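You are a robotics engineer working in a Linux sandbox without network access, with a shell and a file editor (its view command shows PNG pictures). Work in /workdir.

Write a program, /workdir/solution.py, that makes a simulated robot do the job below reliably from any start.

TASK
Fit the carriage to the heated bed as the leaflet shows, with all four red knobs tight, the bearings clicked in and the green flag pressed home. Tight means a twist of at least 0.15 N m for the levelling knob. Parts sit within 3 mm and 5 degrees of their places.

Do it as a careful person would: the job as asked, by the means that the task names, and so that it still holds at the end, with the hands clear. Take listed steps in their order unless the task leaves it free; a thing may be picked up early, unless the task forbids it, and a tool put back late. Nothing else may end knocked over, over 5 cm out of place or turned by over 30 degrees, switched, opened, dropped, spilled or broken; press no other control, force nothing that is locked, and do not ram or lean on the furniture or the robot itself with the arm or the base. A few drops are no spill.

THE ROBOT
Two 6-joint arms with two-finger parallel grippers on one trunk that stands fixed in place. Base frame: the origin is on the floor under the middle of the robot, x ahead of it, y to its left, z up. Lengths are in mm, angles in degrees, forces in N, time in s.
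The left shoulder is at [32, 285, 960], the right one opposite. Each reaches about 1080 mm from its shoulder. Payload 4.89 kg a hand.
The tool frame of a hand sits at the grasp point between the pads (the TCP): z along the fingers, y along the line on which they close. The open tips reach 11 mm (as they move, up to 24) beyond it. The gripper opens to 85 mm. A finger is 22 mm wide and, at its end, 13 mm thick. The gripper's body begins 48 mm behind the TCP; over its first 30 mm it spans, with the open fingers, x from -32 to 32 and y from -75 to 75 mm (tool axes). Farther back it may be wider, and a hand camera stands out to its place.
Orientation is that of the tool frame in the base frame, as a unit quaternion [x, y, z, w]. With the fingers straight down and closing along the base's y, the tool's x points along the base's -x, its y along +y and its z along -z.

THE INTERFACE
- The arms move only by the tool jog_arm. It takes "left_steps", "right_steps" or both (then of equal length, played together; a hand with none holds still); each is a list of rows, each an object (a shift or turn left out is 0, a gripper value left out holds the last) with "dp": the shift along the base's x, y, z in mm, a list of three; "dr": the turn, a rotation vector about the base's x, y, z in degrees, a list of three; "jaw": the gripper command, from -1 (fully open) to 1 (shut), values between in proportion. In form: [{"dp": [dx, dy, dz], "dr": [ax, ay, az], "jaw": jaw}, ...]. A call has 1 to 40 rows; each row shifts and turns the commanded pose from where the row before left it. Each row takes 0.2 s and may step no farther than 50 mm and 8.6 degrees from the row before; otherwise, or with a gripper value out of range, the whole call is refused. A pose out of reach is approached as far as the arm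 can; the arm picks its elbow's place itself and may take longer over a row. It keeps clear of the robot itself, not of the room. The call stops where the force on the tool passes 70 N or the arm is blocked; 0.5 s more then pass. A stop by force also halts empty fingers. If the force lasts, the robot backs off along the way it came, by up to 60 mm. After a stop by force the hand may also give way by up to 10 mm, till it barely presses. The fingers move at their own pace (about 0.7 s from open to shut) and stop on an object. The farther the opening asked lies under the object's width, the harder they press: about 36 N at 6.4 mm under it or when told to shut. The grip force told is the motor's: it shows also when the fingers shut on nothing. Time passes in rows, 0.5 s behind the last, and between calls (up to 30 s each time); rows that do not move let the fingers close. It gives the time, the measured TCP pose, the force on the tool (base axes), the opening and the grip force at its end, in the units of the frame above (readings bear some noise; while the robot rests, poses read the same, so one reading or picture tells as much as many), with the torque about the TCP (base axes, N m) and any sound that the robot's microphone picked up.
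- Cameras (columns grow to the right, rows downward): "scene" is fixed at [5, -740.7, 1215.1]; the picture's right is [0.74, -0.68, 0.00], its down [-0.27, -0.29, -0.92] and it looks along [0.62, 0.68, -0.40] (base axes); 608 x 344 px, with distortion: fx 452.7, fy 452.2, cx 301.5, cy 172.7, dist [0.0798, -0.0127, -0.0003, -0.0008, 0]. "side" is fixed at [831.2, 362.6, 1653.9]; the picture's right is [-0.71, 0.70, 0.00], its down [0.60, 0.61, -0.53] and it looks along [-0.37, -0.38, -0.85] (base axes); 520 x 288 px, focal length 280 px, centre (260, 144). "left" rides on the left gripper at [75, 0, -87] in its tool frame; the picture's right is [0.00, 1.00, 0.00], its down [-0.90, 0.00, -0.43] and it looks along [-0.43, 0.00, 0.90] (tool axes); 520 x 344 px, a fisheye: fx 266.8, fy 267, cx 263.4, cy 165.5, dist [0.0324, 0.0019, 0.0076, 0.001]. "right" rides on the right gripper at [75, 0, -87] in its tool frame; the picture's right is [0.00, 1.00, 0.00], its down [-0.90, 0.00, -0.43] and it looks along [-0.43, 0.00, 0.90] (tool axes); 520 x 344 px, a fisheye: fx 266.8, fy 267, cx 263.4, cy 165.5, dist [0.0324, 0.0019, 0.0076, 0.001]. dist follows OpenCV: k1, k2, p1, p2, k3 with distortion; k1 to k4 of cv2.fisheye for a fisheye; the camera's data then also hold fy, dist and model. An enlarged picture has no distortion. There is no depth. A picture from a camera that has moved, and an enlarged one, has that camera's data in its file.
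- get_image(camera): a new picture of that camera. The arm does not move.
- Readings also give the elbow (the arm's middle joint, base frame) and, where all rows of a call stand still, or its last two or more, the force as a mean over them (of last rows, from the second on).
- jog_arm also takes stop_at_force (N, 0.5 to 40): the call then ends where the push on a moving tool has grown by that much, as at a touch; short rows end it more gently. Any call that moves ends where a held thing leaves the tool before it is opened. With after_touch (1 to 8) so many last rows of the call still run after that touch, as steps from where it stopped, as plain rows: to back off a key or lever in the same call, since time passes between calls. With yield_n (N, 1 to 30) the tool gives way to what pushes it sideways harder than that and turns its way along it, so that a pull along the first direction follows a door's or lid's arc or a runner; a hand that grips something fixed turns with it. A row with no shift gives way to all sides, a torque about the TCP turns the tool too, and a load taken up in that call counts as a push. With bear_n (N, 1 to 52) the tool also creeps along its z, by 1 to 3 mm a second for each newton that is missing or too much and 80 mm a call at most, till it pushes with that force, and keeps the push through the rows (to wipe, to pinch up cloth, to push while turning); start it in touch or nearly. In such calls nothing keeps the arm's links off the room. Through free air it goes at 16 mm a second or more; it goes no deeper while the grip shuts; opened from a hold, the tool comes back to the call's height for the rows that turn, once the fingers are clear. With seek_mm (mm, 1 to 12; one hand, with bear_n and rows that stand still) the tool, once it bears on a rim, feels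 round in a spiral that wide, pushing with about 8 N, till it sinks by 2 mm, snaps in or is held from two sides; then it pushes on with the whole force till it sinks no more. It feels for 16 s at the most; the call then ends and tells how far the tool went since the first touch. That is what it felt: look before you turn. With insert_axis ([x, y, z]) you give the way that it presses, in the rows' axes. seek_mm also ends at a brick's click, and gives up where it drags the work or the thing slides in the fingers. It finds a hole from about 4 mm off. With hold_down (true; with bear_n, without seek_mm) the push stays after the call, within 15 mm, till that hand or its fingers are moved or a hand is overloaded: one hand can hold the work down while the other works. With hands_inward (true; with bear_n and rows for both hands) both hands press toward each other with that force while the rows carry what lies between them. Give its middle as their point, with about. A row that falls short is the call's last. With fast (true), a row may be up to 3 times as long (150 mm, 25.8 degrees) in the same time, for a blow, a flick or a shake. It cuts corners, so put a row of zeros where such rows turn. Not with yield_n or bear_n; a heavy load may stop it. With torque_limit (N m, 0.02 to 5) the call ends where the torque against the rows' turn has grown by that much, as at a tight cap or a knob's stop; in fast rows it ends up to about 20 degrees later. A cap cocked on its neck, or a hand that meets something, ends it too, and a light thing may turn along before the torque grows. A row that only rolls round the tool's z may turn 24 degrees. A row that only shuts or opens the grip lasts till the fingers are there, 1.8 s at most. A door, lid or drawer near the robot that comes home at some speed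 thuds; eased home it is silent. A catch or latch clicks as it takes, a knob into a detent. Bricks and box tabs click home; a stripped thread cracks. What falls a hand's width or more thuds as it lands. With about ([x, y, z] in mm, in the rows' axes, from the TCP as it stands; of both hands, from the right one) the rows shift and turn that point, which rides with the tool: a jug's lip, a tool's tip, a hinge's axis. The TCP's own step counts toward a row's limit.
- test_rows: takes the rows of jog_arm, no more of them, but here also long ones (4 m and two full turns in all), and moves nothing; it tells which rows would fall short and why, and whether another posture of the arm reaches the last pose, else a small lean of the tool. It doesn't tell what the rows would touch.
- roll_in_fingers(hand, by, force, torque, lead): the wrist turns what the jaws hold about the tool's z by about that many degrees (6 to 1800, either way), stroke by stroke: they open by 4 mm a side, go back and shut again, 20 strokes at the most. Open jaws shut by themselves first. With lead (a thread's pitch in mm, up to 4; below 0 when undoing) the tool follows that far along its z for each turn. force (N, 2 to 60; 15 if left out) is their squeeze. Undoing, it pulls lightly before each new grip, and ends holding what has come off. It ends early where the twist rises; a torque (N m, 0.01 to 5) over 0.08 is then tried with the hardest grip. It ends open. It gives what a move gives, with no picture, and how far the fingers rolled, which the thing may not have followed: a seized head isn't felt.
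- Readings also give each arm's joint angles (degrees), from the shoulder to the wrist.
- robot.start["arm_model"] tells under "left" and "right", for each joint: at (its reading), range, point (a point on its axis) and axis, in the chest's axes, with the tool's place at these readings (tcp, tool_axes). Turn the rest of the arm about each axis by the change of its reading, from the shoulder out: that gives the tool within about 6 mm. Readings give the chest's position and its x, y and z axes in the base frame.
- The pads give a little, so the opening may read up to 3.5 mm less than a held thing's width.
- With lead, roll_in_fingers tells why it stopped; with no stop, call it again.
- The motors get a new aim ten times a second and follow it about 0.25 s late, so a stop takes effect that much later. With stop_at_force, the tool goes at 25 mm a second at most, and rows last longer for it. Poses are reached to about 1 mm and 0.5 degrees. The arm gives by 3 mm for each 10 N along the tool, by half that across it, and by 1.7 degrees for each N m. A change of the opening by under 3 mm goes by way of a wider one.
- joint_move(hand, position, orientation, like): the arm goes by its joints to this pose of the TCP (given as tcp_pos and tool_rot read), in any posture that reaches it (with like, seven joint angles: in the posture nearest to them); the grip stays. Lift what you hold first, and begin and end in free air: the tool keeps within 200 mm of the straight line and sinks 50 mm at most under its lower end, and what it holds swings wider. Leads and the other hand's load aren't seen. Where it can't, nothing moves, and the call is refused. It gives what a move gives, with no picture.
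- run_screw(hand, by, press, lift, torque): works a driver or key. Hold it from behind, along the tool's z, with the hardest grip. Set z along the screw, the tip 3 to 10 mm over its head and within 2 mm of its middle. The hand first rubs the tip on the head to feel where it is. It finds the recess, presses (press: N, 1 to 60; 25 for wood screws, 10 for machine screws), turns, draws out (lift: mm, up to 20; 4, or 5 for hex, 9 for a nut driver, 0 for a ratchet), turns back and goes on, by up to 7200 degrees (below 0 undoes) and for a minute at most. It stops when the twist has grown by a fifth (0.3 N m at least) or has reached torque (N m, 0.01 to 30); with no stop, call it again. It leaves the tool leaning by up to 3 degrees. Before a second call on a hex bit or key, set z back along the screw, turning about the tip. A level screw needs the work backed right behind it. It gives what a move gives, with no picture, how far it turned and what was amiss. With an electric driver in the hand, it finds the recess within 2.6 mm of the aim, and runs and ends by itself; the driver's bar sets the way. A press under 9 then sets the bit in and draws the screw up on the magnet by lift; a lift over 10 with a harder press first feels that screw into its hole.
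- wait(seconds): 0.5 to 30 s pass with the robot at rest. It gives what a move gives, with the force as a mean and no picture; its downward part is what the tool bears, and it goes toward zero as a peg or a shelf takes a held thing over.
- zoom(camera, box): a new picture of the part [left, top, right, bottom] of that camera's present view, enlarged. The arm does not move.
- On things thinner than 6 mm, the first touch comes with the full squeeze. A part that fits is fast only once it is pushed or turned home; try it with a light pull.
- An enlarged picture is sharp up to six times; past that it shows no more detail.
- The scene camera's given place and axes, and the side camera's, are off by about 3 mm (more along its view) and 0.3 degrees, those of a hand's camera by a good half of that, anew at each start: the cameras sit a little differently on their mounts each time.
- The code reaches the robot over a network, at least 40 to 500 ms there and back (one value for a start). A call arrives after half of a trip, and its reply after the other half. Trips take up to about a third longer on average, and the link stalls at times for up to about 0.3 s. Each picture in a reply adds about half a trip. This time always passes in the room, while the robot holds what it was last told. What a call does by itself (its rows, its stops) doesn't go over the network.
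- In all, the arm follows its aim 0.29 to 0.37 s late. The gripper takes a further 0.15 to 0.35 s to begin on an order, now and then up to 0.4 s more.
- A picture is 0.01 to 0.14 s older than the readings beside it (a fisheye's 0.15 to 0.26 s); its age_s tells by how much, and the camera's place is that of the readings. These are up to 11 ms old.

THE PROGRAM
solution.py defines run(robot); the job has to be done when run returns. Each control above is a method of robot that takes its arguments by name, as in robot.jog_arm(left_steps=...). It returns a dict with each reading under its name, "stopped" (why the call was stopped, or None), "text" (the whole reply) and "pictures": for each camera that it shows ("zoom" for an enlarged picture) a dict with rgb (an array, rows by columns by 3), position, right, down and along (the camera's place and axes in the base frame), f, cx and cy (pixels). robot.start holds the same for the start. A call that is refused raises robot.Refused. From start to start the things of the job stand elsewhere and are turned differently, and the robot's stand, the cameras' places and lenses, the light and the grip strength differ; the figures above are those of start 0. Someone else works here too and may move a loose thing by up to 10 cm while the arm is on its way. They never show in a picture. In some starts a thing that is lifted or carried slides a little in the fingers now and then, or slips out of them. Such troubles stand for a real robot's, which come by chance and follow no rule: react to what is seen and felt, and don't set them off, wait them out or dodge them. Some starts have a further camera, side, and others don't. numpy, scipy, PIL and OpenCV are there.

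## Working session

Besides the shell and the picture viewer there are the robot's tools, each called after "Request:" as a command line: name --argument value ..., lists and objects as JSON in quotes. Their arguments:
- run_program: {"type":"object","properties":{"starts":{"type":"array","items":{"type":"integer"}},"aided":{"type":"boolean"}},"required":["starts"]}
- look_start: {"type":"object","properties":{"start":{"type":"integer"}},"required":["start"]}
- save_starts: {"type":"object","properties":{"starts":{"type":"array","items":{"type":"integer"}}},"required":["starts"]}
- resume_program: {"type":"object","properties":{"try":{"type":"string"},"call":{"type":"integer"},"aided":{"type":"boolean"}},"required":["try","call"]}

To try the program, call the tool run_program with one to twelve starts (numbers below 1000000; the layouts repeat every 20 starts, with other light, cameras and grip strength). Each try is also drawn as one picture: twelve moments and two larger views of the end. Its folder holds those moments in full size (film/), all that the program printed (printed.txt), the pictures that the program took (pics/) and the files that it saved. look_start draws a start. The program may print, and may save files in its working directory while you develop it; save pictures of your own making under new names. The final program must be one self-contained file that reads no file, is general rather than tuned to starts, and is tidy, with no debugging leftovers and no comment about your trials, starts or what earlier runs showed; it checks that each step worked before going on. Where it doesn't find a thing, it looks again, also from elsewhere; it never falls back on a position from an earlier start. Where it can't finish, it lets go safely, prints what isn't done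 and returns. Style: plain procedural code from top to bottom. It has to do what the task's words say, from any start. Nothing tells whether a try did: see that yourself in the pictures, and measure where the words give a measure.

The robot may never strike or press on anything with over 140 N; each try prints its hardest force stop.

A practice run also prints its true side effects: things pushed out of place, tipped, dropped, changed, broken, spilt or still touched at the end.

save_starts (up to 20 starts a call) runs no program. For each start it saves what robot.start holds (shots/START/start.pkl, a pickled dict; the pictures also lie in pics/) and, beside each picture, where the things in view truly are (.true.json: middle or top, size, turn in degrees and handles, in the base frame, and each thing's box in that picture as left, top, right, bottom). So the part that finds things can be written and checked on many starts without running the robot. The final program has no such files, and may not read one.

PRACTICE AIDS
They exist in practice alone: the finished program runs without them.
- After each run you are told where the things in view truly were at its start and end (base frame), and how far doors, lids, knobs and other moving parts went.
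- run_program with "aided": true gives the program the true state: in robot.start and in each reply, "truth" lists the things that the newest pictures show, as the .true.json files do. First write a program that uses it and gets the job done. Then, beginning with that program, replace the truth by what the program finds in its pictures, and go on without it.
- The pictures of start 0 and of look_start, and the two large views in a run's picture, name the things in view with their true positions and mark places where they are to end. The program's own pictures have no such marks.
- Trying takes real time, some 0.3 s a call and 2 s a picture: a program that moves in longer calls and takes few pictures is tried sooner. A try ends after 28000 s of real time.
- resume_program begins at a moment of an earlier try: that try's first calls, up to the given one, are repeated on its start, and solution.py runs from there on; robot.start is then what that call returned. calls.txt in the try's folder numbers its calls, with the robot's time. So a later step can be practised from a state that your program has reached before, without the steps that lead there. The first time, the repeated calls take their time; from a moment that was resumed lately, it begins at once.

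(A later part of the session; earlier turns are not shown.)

```bash
cd /workdir; cat dev/p7_fit.py dev/tail.py dev/sum.py dev/show.py dev/ed.py dev/mk.sh
```

```text
# ---------------------------------------------------------------- fitting the parts

# the part, what it is fitted to, and its seat there
STEPS = [
    ("strain relief", "bed", upright(-69, 79, 6)),
    ("short spacer", "bed", upright(*STUDS[0], 17)),
    *[("long spacer", "bed", upright(*stud, 15)) for stud in STUDS[1:]],
    ("carriage", "bed", upright(0, 0, 24)),
    *[("knob", "bed", upright(*STUDS[k], 33.5)) for k in (0, 2, 1, 3)],
    *[("bearing", "carriage", upright(*at, 13.2) @ LYING) for at in CRADLES],
    ("flag", "carriage", upright(*SOCKET, 4.6)),
]

# how high over its seat a part first meets what it goes onto, how high it stays when it is pushed on, and the push
FITS = {"strain relief": (36, 0, 8), "short spacer": (32, 0, 8), "long spacer": (36, 0, 8), "carriage": (18, 0, 10),
        "knob": (14, 4.7, 8), "bearing": (10, 0, 8), "flag": (8.4, 0, 17)}

# the parts that hold fast to their seats, and up to what height over them: there they must never be pulled at
CATCHES = {"knob": 8, "bearing": 1.5, "flag": 6}
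TIGHT = 0.28


def fitted_shapes(but=None):
    return [(SHAPES[thing["kind"]], thing["pose"]) for thing in things if thing["kind"] in COUNTS and thing is not but]


def measure_base(robot, hand, base, point, carried):
    """The bed can shift a little in its blocks, and the carriage with it: measure it anew from where the hand is."""
    picture = take_picture(robot, hand, point, 115 if base["kind"] == "bed" else 50)
    shape, others = SHAPES[base["kind"]], [carried, *fitted_shapes(base)]
    pose = search(shape, [base["pose"]], [picture], (2, 2, 0), 0.5, others=others)[0][1]
    pose, share = fit(shape, pose, [picture], (0.5, 0.5, 0.01, 0.005, 0.005, 0.1), others=others, reaches=(0.8, 0.5, 0.4))
    if share > 0.5:
        base["pose"] = pose


def line_up(robot, load, base, seat, rise):
    """Bring the load over its seat and measure it there. Returns the tool's goal; None if the load is lost or sits badly."""
    kind, hand = load["kind"], load["hand"]
    for _ in range(4):
        chosen = plan_release(hand, kind, load["held"], load["width"], like_seats(kind, base["pose"] @ seat), obstacles())[1]
        if chosen is None:
            return None
        over, chosen = shifted(chosen @ inv(unspun(kind, load["held"])), (0, 0, rise + 7)), inv(base["pose"]) @ chosen
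        if travel(robot, hand, over, load):
            jog(robot, hand, [{}] * 4)
        held = between_fingers(picture_of(robot, hand, kind, tool(hand) @ load["held"]), load) if holds(load) else None
        if held is None:
            return None
        load["held"] = held
        if tuple(seat[:2, 3]) not in STUDS:
            measure_base(robot, hand, base, place(base["pose"], seat[:3, 3]), (SHAPES[kind], tool(hand) @ held))
        goal = base["pose"] @ chosen @ inv(unspun(kind, held))
        if norm(goal[:2, 3] - tool(hand)[:2, 3]) < 4.5 and norm(turn_between(goal, tool(hand))) < 5:
            return goal
    return None


def insert(robot, load, base, seat):
    """Push the load onto its seat. False if it won't go on or is lost.

    A part with a hole or a tongue feels round for the way in. A bearing that stays on an end wall is tried a little farther along.
    """
    kind, hand = load["kind"], load["hand"]
    meets, stays, force = FITS[kind]
    for along in (0, 1.3, -1.3, 2.6, -2.6) if kind == "bearing" else (0, 0, 0):
        goal = line_up(robot, load, base, shifted(seat, (along, 0, stays)), meets - stays)
        if goal is None:
            return False
        over = shifted(goal, (0, 0, meets - stays + 3))
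        settle(robot, hand, over, 0.25)
        sounds.clear()
        gap = push_down(robot, hand, goal, force)
        if gap > 4 and holds(load) and kind != "bearing":
            jog(robot, hand, [{}] * 3, bear_n=10, seek_mm=4, insert_axis=[0, 0, -1])
            aim[hand] = tool(hand)
            gap = push_down(robot, hand, goal, max(4, force - now[hand + "_contact_force"][2]))
        clicked = any("snap" in sound for sound in sounds[-1:])
        if not holds(load) or gap < (4 if kind != "bearing" else 3 if clicked else 1.5):
            return holds(load)
        move(robot, hand, shifted(aim[hand], (0, 0, over[2, 3] + 4 - aim[hand][2, 3])), pace=3)
    return False


def roll(robot, hand, step, count, sink=0.0, **options):
    """Turn the hand about the vertical in count steps. Returns why it was stopped, if it was."""
    aim[hand] = nudged(aim[hand], np.array([0, 0, -sink, 0, 0, step]) * count, np.eye(3))
    return jog(robot, hand, [{"dp": [0, 0, -sink], "dr": [0, 0, step]}] * count + [{}, {}], **options)


def handiest(robot, poses):
    """The hand that gets to one of the poses best, and that pose. The other hand makes way."""
    hand, pose = min(itertools.product(HANDS, poses), key=lambda pair: reach_cost(*pair) + norm(tool(pair[0])[:3, 3] - pair[1][:3, 3]) / 200)
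    use(robot, hand)
    return hand, pose


def tighten(robot, seat):
    """Screw down the knob that sits over this seat, stroke by stroke. True once it takes the twist."""
    middle = seat[:3, 3] + (0, 0, tip_length(40) - 2.5)
    hand = handiest(robot, [pointing(middle, yaw) for yaw in (0, 120, 240)])[0]
    start = pointing(middle, 150 - wrist_turn(hand, pointing(middle, 0)))
    set_opening(robot, hand, 49)
    travel(robot, hand, pointing(middle + (0, 0, 20), tool_yaw(aim[hand])))
    tight, gripped = False, True
    for _ in range(14):
        back = wrist_turn(hand, start) - wrist_turn(hand, aim[hand])
        count = math.ceil(abs(back) / 23.9 + 0.01)
        roll(robot, hand, back / count, count)
        move(robot, hand, start, pace=5, stop_at_force=8)
        settle(robot, hand, start, 0.5)
        set_opening(robot, hand, 0)
        gripped = abs(opening(hand) - 39.3) < 2.6
        if gripped and roll(robot, hand, -16, 18, 0.06, torque_limit=0.15):
            for _ in range(8):
                tight = abs(now[hand + "_moment"][2]) >= TIGHT
                if tight or wrist_turn(hand, aim[hand]) < -160:
                    break
                roll(robot, hand, -3, 1)
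        set_opening(robot, hand, 49)
        aim[hand] = tool(hand)
        move(robot, hand, pointing(middle + (0, 0, 20), tool_yaw(aim[hand])), pace=15)
        if tight or not gripped:
            break
    return tight


def press_home(robot, kind, seat):
    """Press on the part with the shut fingertips. True if they find its top at the height that it has when it is home."""
    top = np.r_[seat[:2, 3], top_of(kind, seat) + tip_length(0)]
    hand, goal = handiest(robot, [pointing(top, heading(seat[:3, 2 if kind == "bearing" else 1]) + turn) for turn in (90, -90)])
    set_opening(robot, hand, 0)
    if travel(robot, hand, shifted(goal, (0, 0, 14))):
        return False
    gap = push_down(robot, hand, goal, FITS[kind][2] + 4)
    move(robot, hand, shifted(aim[hand], (0, 0, 30)), pace=10)
    return abs(gap) < 1.9


def seen_on_seat(robot, hand, kind, seat):
    """Where a picture shows the part on its seat; None if it isn't home."""
    shape, others, size = SHAPES[kind], [(SHAPES["bed"], known("bed")[0]["pose"]), *fitted_shapes()], radius_of(kind)
    for yaws in (None, bed_yaws(), bed_yaws()[1:]):
        pictures = (look_down(robot, [hand], middle_of(kind, seat), 160 + 1.2 * size, size + 10, yaws, [30]) if yaws
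                    else [picture_of(robot, hand, kind, seat)])
        for picture in pictures:
            pose = search(shape, [seat], [picture], (2.5, 2.5, 0), 0.5, others=others)[0][1]
            pose, share = fit(shape, pose, [picture], (0.5, 0.5, 0.01, 0.005, 0.005, 1), others=others, reaches=(0.8, 0.5, 0.4))
            if share * colour_share(picture, kind, pose) > 0.45:
                return pose
    return None


def make_fast(robot, part, seat):
    """Tighten or press home a part that sits on its seat, and note it as fitted if it then holds."""
    kind = part["kind"]
    seat = shifted(seat, (part["pose"][:3, 3] - seat[:3, 3]) * (1, 1, 0))
    return seat if (tighten(robot, seat) if kind == "knob" else press_home(robot, kind, seat)) else None


def look_closely(robot, part):
    """Measure the part from near by. A round part that lies is seen best along its axis."""
    point, size, yaws = middle_of(part["kind"], part["pose"]), radius_of(part["kind"]), bed_yaws()
    if part["kind"] in ROUND and abs(part["pose"][2, 2]) < 0.7:
        along = heading(part["pose"][:3, 2])
        yaws = sorted([along, along + 180], key=lambda yaw: abs(wrap(yaw - yaws[0]))) + [along + 90, along - 90]
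    pictures = look_down(robot, hands_for(point), point, 160 + 1.2 * size, 1.1 * size + 28, yaws, (0, 30))
    return bool(pictures) and locate(part, pictures[::-1])


def try_part(robot, part, base, seat):
    """Measure the part, take it and fit it. Returns its pose if that worked; if not, the part tells where to look for it."""
    kind, load = part["kind"], None
    if look_closely(robot, part):
        off = part["pose"][:3, 3] - (base["pose"] @ seat)[:3, 3]
        if norm(off[:2]) < 4 and off[2] < CATCHES.get(kind, -math.inf):
            return make_fast(robot, part, base["pose"] @ seat)
        load = plan_grasp(part, base["pose"] @ shifted(seat, (0, 0, FITS[kind][1])))
        direct, stops = load is not None, bench_seats(part)
        for stop in stops:
            load = load or plan_grasp(part, stop)
    if not load:
        misses.append((kind, middle_of(kind, part["pose"])[:2]))
        return None
    hand = load["hand"]
    if not pick_up(robot, part, load):
        return None
    inserted = direct and insert(robot, load, base, seat)
    if inserted:
        part["pose"] = tool(hand) @ load["held"]
        let_go(robot, load)
        if kind in CATCHES:
            return make_fast(robot, part, base["pose"] @ seat)
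        return seen_on_seat(robot, hand, kind, base["pose"] @ seat)
    if opening(hand) > 3:
        set_down(robot, load, stops)
    part["pose"] = tool(hand) @ load["held"]
    return None


def fit_part(robot, kind, base, seat):
    """Fetch a part of this kind and fit it; after a mishap, find it again and start over."""
    near = base["pose"][:3, 3]
    for _ in range(10):
        look_for(robot, kind, near)
        if not likely(kind):
            break
        part = max(likely(kind), key=lambda part: min(part["score"], 0.2) - norm(part["pose"][:3, 3] - near) / 5000)
        pose = try_part(robot, part, base, seat)
        forget(part)
        if pose is not None:
            things.append({"kind": kind, "pose": pose})
            return True
        near = np.r_[part["pose"][:2, 3], known("bench")[0]["pose"][2, 3]]
        look_at(robot, near)
    return False


def prepare(robot):
    """Find the bed and what stands round it, and tune both arms to it. Returns what is amiss, if anything."""
    if not find_bed(robot):
        return "the heated bed was not found"
    find_fixtures(robot)
    for hand in HANDS[::-1]:
        bed = calibrate(robot, hand)
        bed = calibrate(robot, hand) if bed is None else bed
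        if bed is None:
            return "the heated bed could not be measured"
        if hand == "right":
            for kind in ("bench", "bed"):
                known(kind)[0]["pose"] = bed
        offset[hand] = known("bed")[0]["pose"] @ inv(bed)
        aim[hand] = offset[hand] @ aim[hand]
    for point in bench_points():
        look_at(robot, point)
    return None


def run(robot):
    note(robot.start)
    for hand in HANDS:
        offset[hand], mount[hand] = np.eye(4), np.eye(4)
        aim[hand], lens[hand], arm[hand] = tool(hand), robot.start["pictures"][hand], robot.start["arm_model"][hand]
    amiss = prepare(robot)
    todo = list(STEPS)
    while todo and not amiss:
        kind, base, seat = todo[0]
        if fit_part(robot, kind, known(base)[0], seat):
            todo.pop(0)
        else:
            amiss = f"the {kind} could not be fitted"
    for hand in HANDS:
        travel(robot, hand, rest_pose(hand))
    print(f"Not done: {amiss}. Still to be fitted: {', '.join(step[0] for step in todo)}." if amiss else "All parts are fitted.")


# ---- development log
import pickle, time, traceback
_LOGF=open('log.txt','w'); _REC=[]; _N=[0]
def _ps(T): return str(np.round(T[:3,3],1).tolist()).replace(' ','')+str(np.round(turn_between(np.eye(4),T),1).tolist()).replace(' ','')
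def _r(v,n=1): return str(np.round(v,n).tolist()).replace(' ','')
def _log(*a): print(f"{now.get('t',0):.0f}",*a,file=_LOGF,flush=True)
def _wrap(name,after):
    f=globals()[name]
    def g(*a,**k):
        before=(a[2]['pose'].copy() if name=='measure_base' else None); t=time.process_time()
        r=f(*a,**k); after(r,a,k,before,time.process_time()-t); return r
    globals()[name]=g
_LAST={}
def _pic(r,a,k,b,t):
    r['n']=_N[0]; _N[0]+=1; _REC.append({'n':r['n'],'pose':r['pose'],'f':r['f'],'centre':r['centre'],'tool':r['hand'][1],'open':opening(a[1]),'fits':[],'t':now['t']})
_wrap('take_picture',_pic)
def _fit(r,a,k,b,t):
    kind=[n for n,s in SHAPES.items() if s is a[0]][0]; _LAST['share']=r[1]; _LAST['pose']=r[0]; _LAST['n']=a[2][-1]['n']
    for p in a[2]: _REC[p['n']]['fits']=_REC[p['n']]['fits'][-7:]+[(kind,r[0],r[1])]
    caller=traceback.extract_stack(limit=3)[0].name
    if caller in('pick_up','seen_on_seat'): _log('   ',caller,f"#{_LAST['n']} share {r[1]:.2f} col {colour_share(a[2][0],kind,r[0]):.2f}")
    if caller=='between_fingers': _LAST['steady']=r
_wrap('fit',_fit)
def _jog(r,a,k,b,t):
    h=a[1]; heard=[l for l in now['text'].splitlines() if l.startswith('heard') or 'first touch' in l]
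    if heard or (r and not any(w in str(r) for w in('as much as was asked','torque grew'))): _log('    JOG',h,str(r)[:110],heard,_r(tool(h)[:3,3]),'open',opening(h),'F',now[h+'_contact_force'])
_wrap('jog',_jog)
_wrap('locate',lambda r,a,k,b,t:_log('  locate',a[0]['kind'],f"#{a[1][0]['n']} sc {a[0]['score']:.2f}",r,_ps(a[0]['pose']),f"top {top_of(a[0]['kind'],a[0]['pose']):.1f} cpu {t:.0f}"))
_wrap('plan_grasp',lambda r,a,k,b,t:_log('  plan',r and f"{r['hand']} cost {r['cost']:.1f} w {r['width']} open {r['open']} lean {norm(lean_of(r['pose'])):.0f}",f'cpu {t:.0f}'))
_wrap('pick_up',lambda r,a,k,b,t:_log('  pick',r,'open',opening(a[2]['hand'])))
def _bf(r,a,k,b,t):
    _log('  inhand',f"#{a[0]['n']} steady {_LAST['steady'][1]:.2f}",None if r is None else 'd '+_r(r[:3,3]-a[1]['held'][:3,3])+_r(turn_between(a[1]['held'],r))+(' SLID' if not np.allclose(a[0]['hand'][1]@r,_LAST['steady'][0]) else ''))
    if r is not None: _REC[a[0]['n']]['fits'].append((a[1]['kind'],a[0]['hand'][1]@r,1))
_wrap('between_fingers',_bf)
_wrap('measure_base',lambda r,a,k,b,t:_log('  base',f"#{_LAST['n']} {_LAST['share']:.2f}",_ps(inv(b)@a[2]['pose'])))
_wrap('push_down',lambda r,a,k,b,t:_log('  push gap',round(r,1),'xy',_r(tool(a[1])[:2,3]-a[2][:2,3]),'F',now.get(a[1]+'_mean force'),[s for s in sounds]))
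_wrap('tighten',lambda r,a,k,b,t:_log('  tighten',r))
_wrap('press_home',lambda r,a,k,b,t:_log('  press_home',r))
_wrap('roll',lambda r,a,k,b,t:(a[2]==-16 or a[2]==-3) and _log('    roll',a[2],bool(r),'M',now[a[1]+'_moment'][2],'F',now.get(a[1]+'_mean force'),'open',opening(a[1])))
_wrap('seen_on_seat',lambda r,a,k,b,t:_log('  seated',a[2],None if r is None else _r(r[:3,3]-a[3][:3,3])))
_wrap('set_down',lambda r,a,k,b,t:_log('  SET DOWN'))
_wrap('take_stock',lambda r,a,k,b,t:_log('  stock',f"#{a[0]['n']} cpu {t:.0f}",[(p['kind'][:2],round(float(p['score']),2)) for kk in COUNTS for p in likely(kk)] if now['t']>125 else ''))
_wrap('try_part',lambda r,a,k,b,t:_log('TRY',a[1]['kind'],'FAILED' if r is None else 'ok'))
_wrap('calibrate',lambda r,a,k,b,t:_log('calibrate',a[1],r is not None and _ps(r),_ps(mount[a[1]])))
_run=run
def run(robot):
    try: _run(robot)
    finally:
        _log('END cpu',round(time.process_time())); pickle.dump({'rec':_REC,'things':things},open('rec.pkl','wb'))
import sys,glob,re
"condensed logs: only what is unusual"
for d in sorted(glob.glob(f'/workdir/runs/{sys.argv[1]}_start*')):
    if len(sys.argv)>2 and d.split('start')[-1] not in sys.argv[2:]: continue
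    L=open(d+'/log.txt').read().splitlines(); print('=====',d.split('/')[-1],L[-1],open(d+'/printed.txt').read().strip()[-200:])
    block=[]
    for l in L:
        block.append(l)
        if ' TRY ' in l:
            txt='\n'.join(block); gaps=re.findall(r'push gap (\S+)',txt)
            flags=[w for w in('SLID','SET DOWN','left the tool','pop','crack','thud') if w in txt]
            M=re.findall(r'roll -\d+ \w+ M (\S+)',txt); n=len(re.findall('roll -16',txt))
            extra=f' strokes {n} M {M[n-1:]}' if n else ''
            pl=re.findall(r'plan (\w+) cost (\S+).* lean (\d+)',txt)
            stops=[x[:70] for x in re.findall(r'JOG \w+ stopped in row \d+ \(\w+ hand\): (.*)',txt) if not any(w in x for w in('it sank','as much as was','left the tool'))]
            print(l,pl[-1] if pl else '','gaps',' '.join(gaps),'snap' if 'snap' in txt else '',*flags,extra,*stops)
            block=[]
import sys,glob,pickle,cv2,numpy as np
sys.path[:0]=['/tmp','/workdir/dev']
import M,dbg
def pic(run,n):
    rec=pickle.load(open(f'/workdir/runs/{run}/rec.pkl','rb'))['rec'][n]
    f=sorted(glob.glob(f'/workdir/runs/{run}/pics/*_zoom.png'),key=lambda s:int(s.split('/')[-1].split('_')[0]))[n]
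    rgb=cv2.imread(f)[...,::-1].astype(np.float32)
    return {'rgb':rgb,'tone':np.log(cv2.GaussianBlur(rgb,(0,0),1.0)+25),'maps':{},'pose':rec['pose'],'f':rec['f'],'centre':rec['centre'],'hand':(M.fingers(rec['open']),rec['tool']),'n':n},rec
if __name__=='__main__':
    out,cols,size=sys.argv[1],int(sys.argv[2]),int(sys.argv[3]); ims=[]
    for a in sys.argv[4:]:
        if '_start' in a: run=a; continue
        raw=a.endswith('r'); n=int(a.rstrip('r'))
        p,rec=pic(run,n)
        im=dbg.overlay(M,p,[] if raw else [(k,T) for k,T,s in rec['fits'][-1:]])
        s=size/max(im.shape[:2]); im=cv2.resize(im,None,fx=s,fy=s,interpolation=cv2.INTER_AREA)
        c=np.zeros((size,size,3),np.uint8); c[:im.shape[0],:im.shape[1]]=im[:size,:size]
        cv2.putText(c,f'{run[-7:]} #{n}',(2,12),0,0.45,(0,255,255),1); ims.append(c)
    while len(ims)%cols: ims.append(ims[0]*0)
    cv2.imwrite(out,np.vstack([np.hstack(ims[i:i+cols]) for i in range(0,len(ims),cols)]))
def sub(f,a,b):
    f=fn(f); s=open(f).read(); assert s.count(a)==1,(f,a,s.count(a)); open(f,'w').write(s.replace(a,b))
def cut(f,a,b,new):
    f=fn(f); s=open(f).read(); i=s.index(a); j=s.index(b,i+1) if b else len(s); open(f,'w').write(s[:i]+new+s[j:])
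def fn(f):
    import glob; return glob.glob(f'/workdir/dev/p{f}_*.py')[0]
def put(name,new):
    "replace the top-level function called name"
    import glob,re
    for f in glob.glob('/workdir/dev/p[1-9]_*.py'):
        s=open(f).read(); m=re.search(r'^def '+name+r'\(.*?(?=\n\n\n|\Z)',s,re.S|re.M)
        if m: open(f,'w').write(s[:m.start()]+new.strip('\n')+(s[m.end():] or '\n')); return
    raise KeyError(name)
cd /workdir; cat dev/p[1-9]_*.py > /tmp/M.py
if [ "$1" = dev ]; then cat /tmp/M.py dev/tail.py > solution.py; fi
if [ "$1" = final ]; then cp /tmp/M.py solution.py; fi
```

```bash
cd /workdir; python3 dev/sum.py 020 | cut -c1-220
```

```text
===== 020_start80 2183 END cpu 144 Not done: the flag could not be fitted. Still to be fitted: flag.
177 TRY strain relief ok ('left', '6.3', '0') gaps 0.1  
244 TRY short spacer ok ('right', '4.3', '0') gaps 29.7 -0.4  
297 TRY long spacer ok ('right', '1.9', '0') gaps -0.3  
352 TRY long spacer ok ('right', '1.5', '0') gaps 33.8 -0.4  
408 TRY long spacer ok ('right', '1.9', '0') gaps 34.8 -0.1  
467 TRY carriage ok ('left', '1.3', '0') gaps 0.4  
687 TRY knob ok ('right', '0.9', '0') gaps -0.6   strokes 8 M ['-0.24', '0.23', '0.27', '0.24', '0.32']
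906 TRY knob ok ('right', '0.9', '0') gaps -0.4   strokes 9 M ['0.15', '0.04', '0.07', '0.19', '-0.03', '0.17', '0.16', '0.0', '-0.29']
1115 TRY knob ok ('right', '1.0', '0') gaps -0.3   strokes 8 M ['-0.35']
1330 TRY knob ok ('right', '1.0', '0') gaps -0.7   strokes 8 M ['-0.23', '0.21', '0.16', '0.1', '0.35']
1394 TRY bearing ok ('right', '5.0', '0') gaps 0.4 0.3 snap 
1461 TRY bearing ok ('left', '5.8', '0') gaps 0.2 -1.1 snap 
1526 TRY bearing ok ('left', '7.6', '10') gaps 0.1 -1.2 snap 
1571 TRY flag FAILED ('left', '6.0', '0') gaps 0.5 snap SET DOWN 
1636 TRY flag FAILED ('left', '2.2', '0') gaps 1.9 -9.8  SLID 
1654 TRY flag FAILED  gaps   
1703 TRY flag FAILED ('right', '7.8', '2') gaps   
1726 TRY flag FAILED  gaps   
1826 TRY flag FAILED ('right', '17.3', '32') gaps   
1873 TRY flag FAILED  gaps   
1976 TRY flag FAILED ('right', '17.4', '32') gaps   
2081 TRY flag FAILED ('right', '16.4', '45') gaps 0.4  SET DOWN 
2165 TRY flag FAILED ('right', '18.1', '32') gaps   
===== 020_start83 2784 END cpu 298 Not done: the bearing could not be fitted. Still to be fitted: bearing, flag.
158 TRY strain relief FAILED ('right', '2.0', '0') gaps   
225 TRY strain relief ok ('right', '2.9', '0') gaps 0.3  
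289 TRY short spacer ok ('right', '3.4', '0') gaps 31.1 0.3  
348 TRY long spacer ok ('right', '2.0', '0') gaps 34.9 0.1  
418 TRY long spacer ok ('right', '6.6', '20') gaps 33.5 -0.4  
479 TRY long spacer ok ('right', '2.0', '0') gaps 34.6 0.1  
537 TRY carriage ok ('left', '0.8', '0') gaps -0.2  
793 TRY knob ok ('right', '1.3', '0') gaps -0.5   strokes 8 M ['-0.17', '0.21', '0.2', '0.22', '0.24', '0.31']
1055 TRY knob ok ('right', '4.1', '10') gaps -0.6   strokes 9 M ['0.17', '0.16', '0.13', '0.08', '0.22', '0.16', '0.1', '0.26', '-0.24', '0.3']
1280 TRY knob ok ('right', '1.1', '0') gaps -0.2   strokes 8 M ['-0.15', '0.21', '0.43']
1520 TRY knob ok ('right', '1.2', '0') gaps -0.5   strokes 8 M ['-0.34']
1556 TRY bearing FAILED ('left', '7.1', '0') gaps   
1591 TRY bearing FAILED ('left', '7.1', '0') gaps   
1624 TRY bearing FAILED ('left', '7.2', '0') gaps   
1659 TRY bearing FAILED ('left', '7.0', '0') gaps   
1695 TRY bearing FAILED ('left', '6.6', '0') gaps   
1815 TRY bearing ok ('left', '6.7', '0') gaps 2.8 3.4 0.4 0.1 snap 
1823 TRY bearing FAILED  gaps   
1875 TRY bearing FAILED ('right', '10.3', '0') gaps   
1933 TRY bearing FAILED ('right', '8.8', '0') gaps   
1993 TRY bearing FAILED ('right', '9.2', '0') gaps   
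2051 TRY bearing FAILED ('right', '9.0', '0') gaps   
2139 TRY bearing ok ('right', '4.8', '0') gaps 0.1 -0.4 snap 
2166 TRY bearing FAILED  gaps   
2219 TRY bearing FAILED  gaps   
2295 TRY bearing FAILED  gaps   
2347 TRY bearing FAILED  gaps   
2431 TRY bearing FAILED  gaps   
2532 TRY bearing FAILED  gaps   
2672 TRY bearing FAILED ('left', '4.5', '0') gaps 2.4 -0.5  SLID SET DOWN 
2704 TRY bearing FAILED ('left', '6.2', '0') gaps   
2740 TRY bearing FAILED ('left', '6.2', '0') gaps   
2772 TRY bearing FAILED ('left', '6.2', '0') gaps   
===== 020_start84 534 END cpu 79 Not done: the long spacer could not be fitted. Still to be fitted: long spacer, carriage, knob, knob, knob, knob, bearing, bearing, bearing, flag.
175 TRY strain relief ok ('right', '2.7', '0') gaps -0.1  
229 TRY short spacer ok ('right', '3.7', '0') gaps -0.4  
280 TRY long spacer ok ('right', '1.7', '0') gaps -0.3  
336 TRY long spacer ok ('right', '8.5', '20') gaps -0.4  
336 TRY long spacer FAILED  gaps   
340 TRY long spacer FAILED  gaps   
382 TRY long spacer FAILED  gaps   
===== 020_start87 1941 END cpu 116 All parts are fitted.
167 TRY strain relief ok ('right', '3.5', '0') gaps -0.0  
209 TRY short spacer FAILED ('left', '17.3', '33') gaps   
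282 TRY short spacer ok ('right', '3.0', '0') gaps 26.9 -4.1  SLID 
342 TRY long spacer ok ('left', '2.2', '0') gaps -0.6  
392 TRY long spacer ok ('left', '2.0', '0') gaps -0.4  
451 TRY long spacer ok ('right', '2.2', '0') gaps -0.5  
513 TRY carriage ok ('left', '1.7', '0') gaps 0.0  
763 TRY knob ok ('right', '2.2', '0') gaps -0.4   strokes 8 M ['-0.24', '0.27', '0.21', '0.28']
1001 TRY knob ok ('left', '2.7', '0') gaps -0.4   strokes 9 M ['0.15', '0.18', '0.23', '0.2', '-0.01', '0.06', '0.17', '0.3', '-0.29']
1247 TRY knob ok ('right', '1.1', '0') gaps 8.4 -0.5   strokes 8 M ['-0.21', '0.09', '0.23', '0.24', '0.23', '0.32']
1473 TRY knob ok ('right', '1.3', '0') gaps -0.4   strokes 8 M ['-0.38']
1566 TRY bearing FAILED ('left', '9.5', '10') gaps 4.0 3.4 0.0  SET DOWN 
1628 TRY bearing ok ('left', '4.5', '0') gaps -0.1 -0.3 snap 
1651 TRY bearing FAILED  gaps   
1694 TRY bearing FAILED ('right', '9.6', '0') gaps   
1797 TRY bearing ok ('right', '8.5', '0') gaps 4.3 1.7 0.2 snap pop 
1869 TRY bearing ok ('left', '9.4', '32') gaps 0.2 -0.1 snap 
1934 TRY flag ok ('left', '5.0', '0') gaps -3.6 -0.3 snap SLID 
```

```bash
cd /workdir; awk '$1>=1526' runs/020_start80/log.txt | cut -c1-260; ls runs/020_start80
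```

```text
1526   press_home True
1526 TRY bearing ok
1532   locate flag #97 sc 0.52 True [624.6,82.7,748.0][0.5,-0.4,14.4] top 784.1 cpu 1
1532   plan left cost 6.0 w 10 open 21 lean 0 cpu 0
1541     pick_up #98 share 0.92 col 1.00
1544     pick_up #99 share 0.86 col 1.00
1552   pick True open 9.8
1557   inhand #100 steady 0.79 None
1565   push gap 0.5 xy [1.3,0.0] F [0.27, -0.28, -0.2] ['heard: snap']
1571   SET DOWN
1571 TRY flag FAILED
1574   stock #101 cpu 0 [('fl', 0.66)]
1581   locate flag #103 sc 0.66 True [516.6,178.2,739.5][0.0,-0.0,44.9] top 775.5 cpu 2
1581   plan left cost 2.2 w 18 open 29 lean 0 cpu 0
1590     pick_up #104 share 0.78 col 1.00
1594     pick_up #105 share 0.80 col 1.00
1602   pick True open 17.9
1605   inhand #106 steady 0.72 d [-3.2,0.3,6.4][-0.1,5.3,-0.3] SLID
1605   base #107 0.89 [-0.1,0.9,-0.0][-0.0,0.0,-0.0]
1608   inhand #108 steady 0.92 d [0.2,0.1,0.0][-0.0,-0.3,-0.1]
1608   base #109 0.91 [-0.2,-0.1,-0.0][-0.0,-0.0,0.0]
1619   push gap 1.9 xy [-0.2,-0.1] F [-0.08, -0.23, -0.28] []
1634   push gap -9.8 xy [0.6,-0.1] F [0.17, -0.08, 0.19] []
1636   press_home False
1636 TRY flag FAILED
1640   stock #110 cpu 0 [('fl', 0.64)]
1654   locate flag #112 sc 0.64 True [421.0,74.6,744.5][-68.3,69.9,68.3] top 749.5 cpu 2
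1654   plan None cpu 2
1654   plan None cpu 2
1654   plan None cpu 2
1654 TRY flag FAILED
1673   stock #113 cpu 0 [('fl', 0.25)]
1687   locate flag #115 sc 0.25 True [422.3,91.8,748.5][8.6,-6.0,89.1] top 784.4 cpu 2
1687   plan right cost 7.8 w 18 open 29 lean 2 cpu 2
1696     pick_up #116 share 0.44 col 0.93
1699     pick_up #117 share 0.51 col 0.93
1703   pick False open 28.8
1703 TRY flag FAILED
1713   stock #118 cpu 0 [('fl', 0.25)]
1726   locate flag #120 sc 0.25 True [421.7,98.1,748.8][12.8,-6.0,89.6] top 784.7 cpu 2
1726   plan None cpu 5
1726   plan None cpu 4
1726   plan None cpu 4
1726 TRY flag FAILED
1752   stock #121 cpu 0 [('fl', 0.1)]
1755   stock #122 cpu 0 [('fl', 0.09)]
1759   stock #123 cpu 0 [('fl', 0.09)]
1763   stock #124 cpu 0 [('fl', 0.09)]
1767   stock #125 cpu 0 [('fl', 0.09)]
1775   stock #126 cpu 0 [('fl', 0.09)]
1779   stock #127 cpu 0 [('fl', 0.09)]
1788   stock #128 cpu 0 [('fl', 0.15)]
1804   locate flag #130 sc 0.15 True [422.9,75.4,772.3][-66.4,69.6,69.2] top 778.0 cpu 1
1804   plan right cost 17.3 w 18 open 29 lean 32 cpu 2
1820     pick_up #131 share 0.72 col 1.00
1823     pick_up #132 share 0.64 col 0.52
1826   pick False open 28.8
1826 TRY flag FAILED
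1836   stock #133 cpu 0 [('fl', 0.11)]
1839   stock #134 cpu 0 [('fl', 0.1)]
1843   stock #135 cpu 0 [('fl', 0.1)]
1847   stock #136 cpu 0 [('fl', 0.1)]
1851   stock #137 cpu 0 [('fl', 0.1)]
1859   stock #138 cpu 0 [('fl', 0.1)]
1863   stock #139 cpu 0 [('fl', 0.1)]
1873   locate flag #141 sc 0.10 True [415.6,89.2,759.2][31.2,-1.1,172.9] top 793.3 cpu 2
1873   plan None cpu 5
1873   plan None cpu 5
1873   plan None cpu 5
1873 TRY flag FAILED
1902   stock #142 cpu 1 []
1905   stock #143 cpu 0 []
1909   stock #144 cpu 1 []
1914   stock #145 cpu 0 []
1917   stock #146 cpu 0 []
1926   stock #147 cpu 0 []
1929   stock #148 cpu 0 []
1939   stock #149 cpu 0 [('fl', 0.14)]
1954   locate flag #151 sc 0.14 True [423.2,75.7,771.0][-66.0,65.9,69.2] top 777.7 cpu 1
1954   plan right cost 17.4 w 18 open 29 lean 32 cpu 2
1970     pick_up #152 share 0.83 col 1.00
1974     pick_up #153 share 0.60 col 0.29
1976   pick False open 28.8
1976 TRY flag FAILED
1986   stock #154 cpu 0 []
1989   stock #155 cpu 0 []
1993   stock #156 cpu 0 []
1998   stock #157 cpu 0 []
2001   stock #158 cpu 0 []
2010   stock #159 cpu 0 []
2013   stock #160 cpu 0 []
2023   stock #161 cpu 0 [('fl', 0.15)]
2038   locate flag #163 sc 0.15 True [423.1,75.6,773.1][-68.8,70.5,67.8] top 778.0 cpu 2
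2038   plan right cost 16.4 w 18 open 29 lean 45 cpu 3
2049     pick_up #164 share 0.83 col 1.00
2052     pick_up #165 share 0.89 col 1.00
2061   pick True open 18.1
2065   inhand #166 steady 0.77 None
2074   push gap 0.4 xy [-0.6,-0.1] F [-0.11, 0.13, -0.26] []
2081   SET DOWN
2081 TRY flag FAILED
2091   stock #167 cpu 0 []
2094   stock #168 cpu 0 []
2098   stock #169 cpu 0 []
2102   stock #170 cpu 0 []
2106   stock #171 cpu 0 []
2114   stock #172 cpu 0 []
2118   stock #173 cpu 0 []
2128   stock #174 cpu 0 [('fl', 0.15)]
2143   locate flag #176 sc 0.15 True [422.3,75.3,773.4][-70.5,70.7,66.5] top 778.2 cpu 2
2143   plan right cost 18.1 w 18 open 29 lean 32 cpu 2
2159     pick_up #177 share 0.76 col 1.00
2163     pick_up #178 share 0.66 col 0.43
2165   pick False open 29.0
2165 TRY flag FAILED
2175   stock #179 cpu 0 []
2183 END cpu 144
calls.txt
film
film.png
log.txt
pics
printed.txt
rec.pkl
solution.py
```

```bash
cd /workdir; sh dev/mk.sh; python3 dev/show.py /tmp/a.png 4 380 020_start80 99 100 100r 106 108 110r 163 166
```

```text
(no output)
```

View /tmp/a.png

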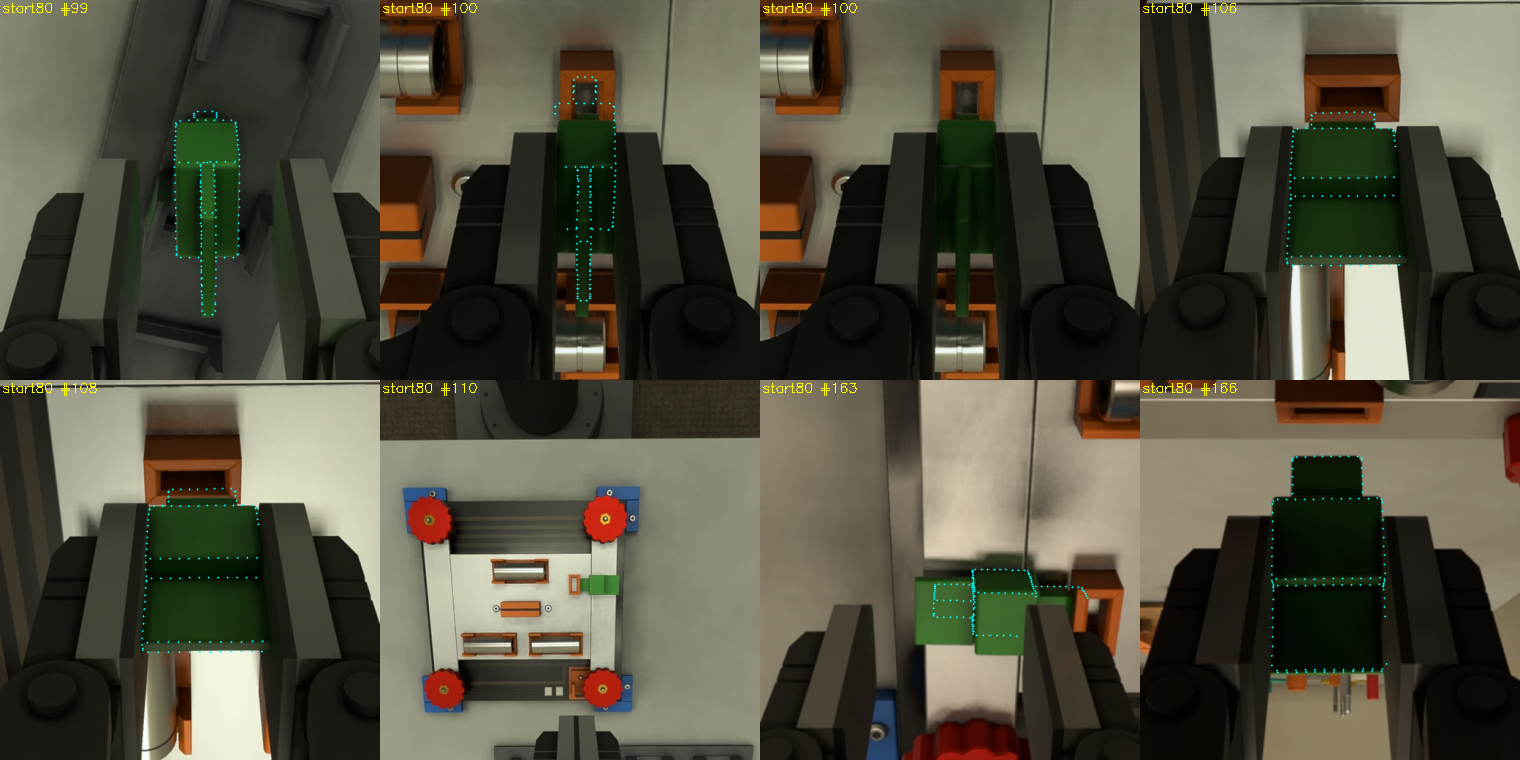

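```bash
cd /workdir; awk '$1>=1520' runs/020_start83/log.txt | grep -v stock | cut -c1-200
```

```text
1520   tighten True
1520 TRY knob ok
1536   locate bearing #84 sc 0.51 True [475.1,15.2,747.9][-77.6,63.5,77.6] top 755.4 cpu 1
1536   plan left cost 7.1 w 15 open 26 lean 0 cpu 6
1547     pick_up #85 share 0.65 col 1.00
1551     pick_up #86 share 0.72 col 1.00
1556   pick False open 26.1
1556 TRY bearing FAILED
1571   locate bearing #89 sc 0.32 True [475.6,15.3,747.9][-81.9,60.1,81.9] top 755.4 cpu 1
1571   plan left cost 7.1 w 15 open 26 lean 0 cpu 5
1582     pick_up #90 share 0.70 col 1.00
1586     pick_up #91 share 0.65 col 1.00
1591   pick False open 26.1
1591 TRY bearing FAILED
1606   locate bearing #94 sc 0.28 True [475.4,15.4,747.9][-81.7,60.3,81.7] top 755.4 cpu 1
1606   plan left cost 7.2 w 15 open 26 lean 0 cpu 4
1615     pick_up #95 share 0.61 col 1.00
1619     pick_up #96 share 0.92 col 1.00
1624   pick False open 26.1
1624 TRY bearing FAILED
1639   locate bearing #99 sc 0.29 True [475.3,15.4,747.9][-77.8,63.4,77.8] top 755.4 cpu 1
1639   plan left cost 7.0 w 15 open 26 lean 0 cpu 5
1650     pick_up #100 share 0.65 col 1.00
1654     pick_up #101 share 0.70 col 1.00
1659   pick False open 26.1
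1659 TRY bearing FAILED
1675   locate bearing #104 sc 0.31 True [476.2,15.6,747.9][-81.5,60.4,81.5] top 755.4 cpu 1
1675   plan left cost 6.6 w 15 open 26 lean 0 cpu 4
1685     pick_up #105 share 0.61 col 1.00
1689     pick_up #106 share 0.94 col 1.00
1695   pick False open 26.1
1695 TRY bearing FAILED
1710   locate bearing #109 sc 0.27 True [475.9,15.5,747.9][-79.0,62.5,79.0] top 755.4 cpu 1
1710   plan left cost 6.7 w 15 open 26 lean 0 cpu 4
1720     pick_up #110 share 0.89 col 1.00
1724     pick_up #111 share 0.93 col 1.00
1733   pick True open 14.9
1736   inhand #112 steady 0.80 d [0.3,-1.4,0.0][-0.0,0.2,0.9]
1736   base #113 0.80 [-0.7,-0.1,0.0][-0.0,-0.0,-0.0]
1752   push gap 2.8 xy [0.8,-0.1] F [-0.11, -0.01, -0.49] []
1757   inhand #114 steady 0.78 d [-0.2,-0.4,0.0][0.0,0.2,-0.5]
1757   base #115 0.83 [0.1,0.2,0.0][-0.0,-0.0,0.0]
1773   push gap 3.4 xy [0.1,-0.0] F [-0.23, 0.2, -0.15] []
1778   inhand #116 steady 0.85 d [0.2,0.0,0.0][0.0,-0.2,0.7]
1778   base #117 0.70 [0.0,0.0,-0.0][-0.0,-0.0,0.0]
1794     JOG left stopped in row 13 (left hand): the force on the tool changed by as much as was asked; the commanded pose now l ['heard: snap'] [379.5,-61.9,799.3] open 14.9 F [-1.2, -3.4, -0.1]
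1794   push gap 0.4 xy [-0.5,-1.1] F [-0.06, 0.02, -0.5] ['heard: snap']
1813   push gap 0.1 xy [0.1,-0.0] F [0.08, -0.13, -0.01] ['heard: snap']
1815   press_home True
1815 TRY bearing ok
1823   locate bearing #119 sc 0.17 False [397.3,13.1,747.9][-64.5,72.2,64.5] top 755.4 cpu 1
1823 TRY bearing FAILED
1846   locate bearing #122 sc 0.25 True [377.2,-64.1,766.0][-76.1,77.9,63.3] top 777.5 cpu 1
1846   plan right cost 10.3 w 15 open 26 lean 0 cpu 9
1865     pick_up #123 share 0.62 col 0.91
1870     pick_up #124 share 0.52 col 0.93
1875   pick False open 26.4
1875 TRY bearing FAILED
1904   locate bearing #127 sc 0.26 True [377.9,-66.3,776.4][-73.3,66.1,73.8] top 784.0 cpu 1
1904   plan right cost 8.8 w 15 open 26 lean 0 cpu 6
1919     pick_up #128 share 0.56 col 0.85
1923     pick_up #129 share 0.58 col 0.85
1933   pick False open 26.7
1933 TRY bearing FAILED
1963   locate bearing #132 sc 0.32 True [377.1,-66.6,776.9][-66.5,67.9,69.5] top 785.4 cpu 1
1963   plan right cost 9.2 w 15 open 26 lean 0 cpu 9
1979     pick_up #133 share 0.64 col 0.82
1984     pick_up #134 share 0.74 col 0.91
1993   pick False open 26.4
1993 TRY bearing FAILED
2023   locate bearing #137 sc 0.30 True [378.0,-66.4,776.2][-70.9,65.2,74.1] top 784.6 cpu 1
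2023   plan right cost 9.0 w 15 open 26 lean 0 cpu 6
2037     pick_up #138 share 0.61 col 0.91
2041     pick_up #139 share 0.57 col 0.81
2051   pick False open 26.4
2051 TRY bearing FAILED
2078   locate bearing #142 sc 0.26 True [406.4,-242.0,747.9][-63.9,72.6,63.9] top 755.4 cpu 1
2078   plan right cost 4.8 w 15 open 26 lean 0 cpu 2
2085     pick_up #143 share 0.69 col 1.00
2089     pick_up #144 share 0.93 col 1.00
2098   pick True open 14.7
2102   inhand #145 steady 0.78 d [-0.4,0.7,-0.0][0.0,-0.0,-0.3]
2102   base #146 0.79 [0.1,-0.9,-0.0][-0.0,-0.0,0.0]
2118     JOG right stopped in row 13 (right hand): the force on the tool changed by as much as was asked; the commanded pose now  ['heard: snap'] [378.0,2.3,797.2] open 14.7 F [-0.9, -0.3, 0.1]
2118   push gap 0.1 xy [-0.2,0.3] F [-0.15, -0.32, -0.48] ['heard: snap']
2137   push gap -0.4 xy [-0.6,-0.5] F [-0.01, 0.07, -0.2] ['heard: snap']
2139   press_home True
2139 TRY bearing ok
2166   locate bearing #150 sc 0.34 False [586.1,141.0,747.9][-16.9,88.8,16.9] top 755.4 cpu 0
2166 TRY bearing FAILED
2219   locate bearing #159 sc 0.22 False [347.2,-121.3,747.9][-0.1,90.0,0.1] top 755.4 cpu 1
2219 TRY bearing FAILED
2295   locate bearing #168 sc 0.20 False [386.0,60.6,747.9][-0.2,90.0,0.2] top 755.4 cpu 1
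2295 TRY bearing FAILED
2347   locate bearing #177 sc 0.20 False [380.7,-119.0,747.9][-0.1,90.0,0.1] top 755.4 cpu 0
2347 TRY bearing FAILED
2431   locate bearing #186 sc 0.17 True [379.7,-66.5,750.4][-71.5,72.2,67.3] top 759.3 cpu 1
2431   plan None cpu 14
2431   plan None cpu 13
2431   plan None cpu 13
2431 TRY bearing FAILED
2532   locate bearing #195 sc 0.22 False [319.3,-113.6,747.9][-0.0,90.0,0.0] top 755.4 cpu 1
2532 TRY bearing FAILED
2608   locate bearing #204 sc 0.10 True [584.3,145.3,747.9][-16.6,88.9,16.6] top 755.4 cpu 1
2608   plan left cost 4.5 w 15 open 26 lean 0 cpu 2
2616     pick_up #205 share 0.94 col 1.00
2620     pick_up #206 share 0.94 col 1.00
2630   pick True open 15.0
2635   inhand #207 steady 0.77 d [-4.8,-1.6,3.8][0.0,-2.1,0.4] SLID
2635   base #208 0.69 [0.9,0.3,-0.0][0.0,-0.0,0.0]
2651   push gap 2.4 xy [-0.0,-0.6] F [0.13, -0.06, -0.37] []
2664   push gap -0.5 xy [-1.6,-0.1] F [0.52, 0.09, -0.46] []
2672   SET DOWN
2672 TRY bearing FAILED
2684   locate bearing #211 sc 0.26 True [488.4,227.7,747.9][-39.1,83.7,39.1] top 755.4 cpu 0
2684   plan left cost 6.2 w 15 open 26 lean 0 cpu 5
2695     pick_up #212 share 0.65 col 1.00
2699     pick_up #213 share 0.96 col 1.00
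2704   pick False open 25.7
2704 TRY bearing FAILED
2722   locate bearing #217 sc 0.30 True [488.9,227.1,747.9][-37.9,84.1,37.9] top 755.4 cpu 1
2722   plan left cost 6.2 w 15 open 26 lean 0 cpu 4
2730     pick_up #218 share 0.70 col 1.00
2734     pick_up #219 share 0.62 col 1.00
2740   pick False open 25.7
2740 TRY bearing FAILED
2753   locate bearing #222 sc 0.26 True [487.6,228.0,747.9][-39.0,83.7,39.0] top 755.4 cpu 1
2753   plan left cost 6.2 w 15 open 26 lean 0 cpu 5
2762     pick_up #223 share 0.64 col 1.00
2766     pick_up #224 share 0.75 col 1.00
2772   pick False open 25.7
2772 TRY bearing FAILED
2784 END cpu 298
```

```bash
cd /workdir; grep -h inhand runs/020_start8*/log.txt | cut -c1-100 | awk '{printf "%s %s %s %s %s | ", $3,$5,$7,$8,""; if (NR%3==0) print ""}'
```

```text
#24 0.96 [0.0,0.5,0.0][0.0,0.2,-0.2]   | #31 0.79 [-0.5,0.9,0.0][-0.0,-0.1,0.0]   | #37 0.78 [-0.9,-0.7,0.0][0.0,-0.2,0.0]   | 
#43 0.75 [-0.6,0.3,0.0][-0.0,-0.3,0.0]   | #49 0.72 [0.6,-0.2,0.0][-0.0,-0.2,-0.0]   | #55 0.82 [0.8,-1.6,0.0][-0.1,-0.3,-0.2]   | 
#62 0.85 [0.3,-0.1,0.0][-0.0,0.6,-0.1]   | #67 0.72 [1.1,-0.1,-0.0][-0.0,-0.6,0.7]   | #72 0.83 [-0.7,-0.2,0.1][-0.0,0.8,-0.0]   | 
#77 0.91 [-0.1,-0.3,0.0][0.0,0.8,0.2]   | #82 0.76 [0.1,-0.2,-0.0][-0.0,0.1,0.2]   | #88 0.82 [-0.2,0.0,-0.0][-0.0,0.2,0.4]   | 
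#94 0.87 [0.0,-0.3,-0.0][0.0,-0.2,-0.2]   | #100 0.79    | #106 0.72 [-3.2,0.3,6.4][-0.1,5.3,-0.3] SLID  | 
#108 0.92 [0.2,0.1,0.0][-0.0,-0.3,-0.1]   | #166 0.77    | #29 0.93 [0.0,0.6,0.0][-0.0,0.4,0.2]   | 
#36 0.79 [0.4,1.0,0.0][-0.0,0.1,0.0]   | #42 0.76 [0.2,-0.5,0.0][0.0,-0.2,0.0]   | #48 0.92 [0.1,0.3,0.0][0.0,-0.0,0.1]   | 
#54 0.73 [-0.4,0.2,-0.0][0.0,0.0,0.0]   | #60 0.71 [0.3,-0.8,0.0][0.1,-0.5,0.0]   | #67 0.88 [0.4,-0.1,0.1][-0.0,0.8,0.1]   | 
#72 0.77 [0.2,-0.3,0.0][-0.1,-0.3,0.3]   | #77 0.71 [0.7,-0.6,-0.0][0.0,-0.6,-0.6]   | #82 0.91 [-0.7,0.2,0.0][0.0,0.7,0.0]   | 
#112 0.80 [0.3,-1.4,0.0][-0.0,0.2,0.9]   | #114 0.78 [-0.2,-0.4,0.0][0.0,0.2,-0.5]   | #116 0.85 [0.2,0.0,0.0][0.0,-0.2,0.7]   | 
#145 0.78 [-0.4,0.7,-0.0][0.0,-0.0,-0.3]   | #207 0.77 [-4.8,-1.6,3.8][0.0,-2.1,0.4] SLID  | #24 0.94 [1.0,0.4,0.0][0.1,0.0,-0.5]   | 
#31 0.79 [-0.5,-0.9,0.0][-0.0,0.1,0.0]   | #37 0.77 [-0.5,0.8,0.0][-0.1,-0.1,0.0]   | #43 0.88 [-0.2,0.1,0.0][-0.1,-0.1,-0.3]   | 
#24 0.95 [0.1,0.3,-0.0][0.1,-0.0,-0.2]   | #35 0.70 [-2.1,-0.3,3.2][-0.3,1.0,0.0] SLID  | #41 0.86 [-0.4,-1.1,0.0][0.0,-0.3,-0.0]   | 
#47 0.87 [-0.2,-0.9,0.0][-0.1,-0.2,-0.0]   | #53 0.82 [-1.5,-0.9,0.0][0.0,-0.1,0.0]   | #59 0.85 [-1.6,-1.1,0.1][0.1,-0.2,0.0]   | 
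#61 0.89 [-0.0,-0.2,0.1][-0.0,0.1,-0.0]   | #68 0.77 [-0.2,-0.9,-0.0][0.1,-0.8,-0.3]   | #73 0.93 [-0.7,-0.5,0.0][0.0,0.3,-0.5]   | 
#78 0.88 [0.5,-0.6,0.0][0.0,0.8,-0.1]   | #79 0.88 [0.2,0.1,0.0][-0.0,0.5,-0.2]   | #84 0.89 [-0.5,-0.5,0.0][-0.0,0.6,0.1]   | 
#85 0.89 [0.2,-0.1,0.0][0.0,0.2,-0.1]   | #90 0.89 [0.0,1.1,-0.0][0.0,0.3,0.5]   | #92 0.82 [2.2,-1.4,-0.0][-0.0,-0.2,-0.4]   | 
#99 0.85 [-0.5,0.6,-0.0][0.0,0.3,-0.1]   | #116 0.73 [-0.3,-0.7,0.0][-0.0,0.2,0.1]   | #118 0.80 [0.5,0.1,0.0][-0.0,0.1,0.5]   | 
#124 0.95 [-0.4,-1.6,-0.0][-0.0,-0.0,0.1]   | #130 0.72 [-1.7,0.5,5.0][-0.0,4.2,-0.0] SLID  | #132 0.77 [0.0,0.2,0.0][-0.1,-0.1,0.1]   | 
```

```bash
cd /workdir; awk '{print}' runs/020_start83/calls.txt | sed -n '1,5p'; grep -n -E " 15(4[7-9]|5[0-9])\.[0-9]" runs/020_start83/calls.txt | cut -c1-330; python3 dev/show.py /tmp/a.png 4 380 020_start83 85 86 111 112 207 212 213 150
```

```text
1 3.3 s jog_arm
2 6.4 s jog_arm
3 6.7 s zoom
4 10.2 s jog_arm
5 10.6 s zoom
658:658 1547.3 s jog_arm
659:659 1547.7 s zoom
660:660 1551.4 s jog_arm
661:661 1551.7 s zoom
662:662 1554.0 s jog_arm
663:663 1556.5 s jog_arm
```

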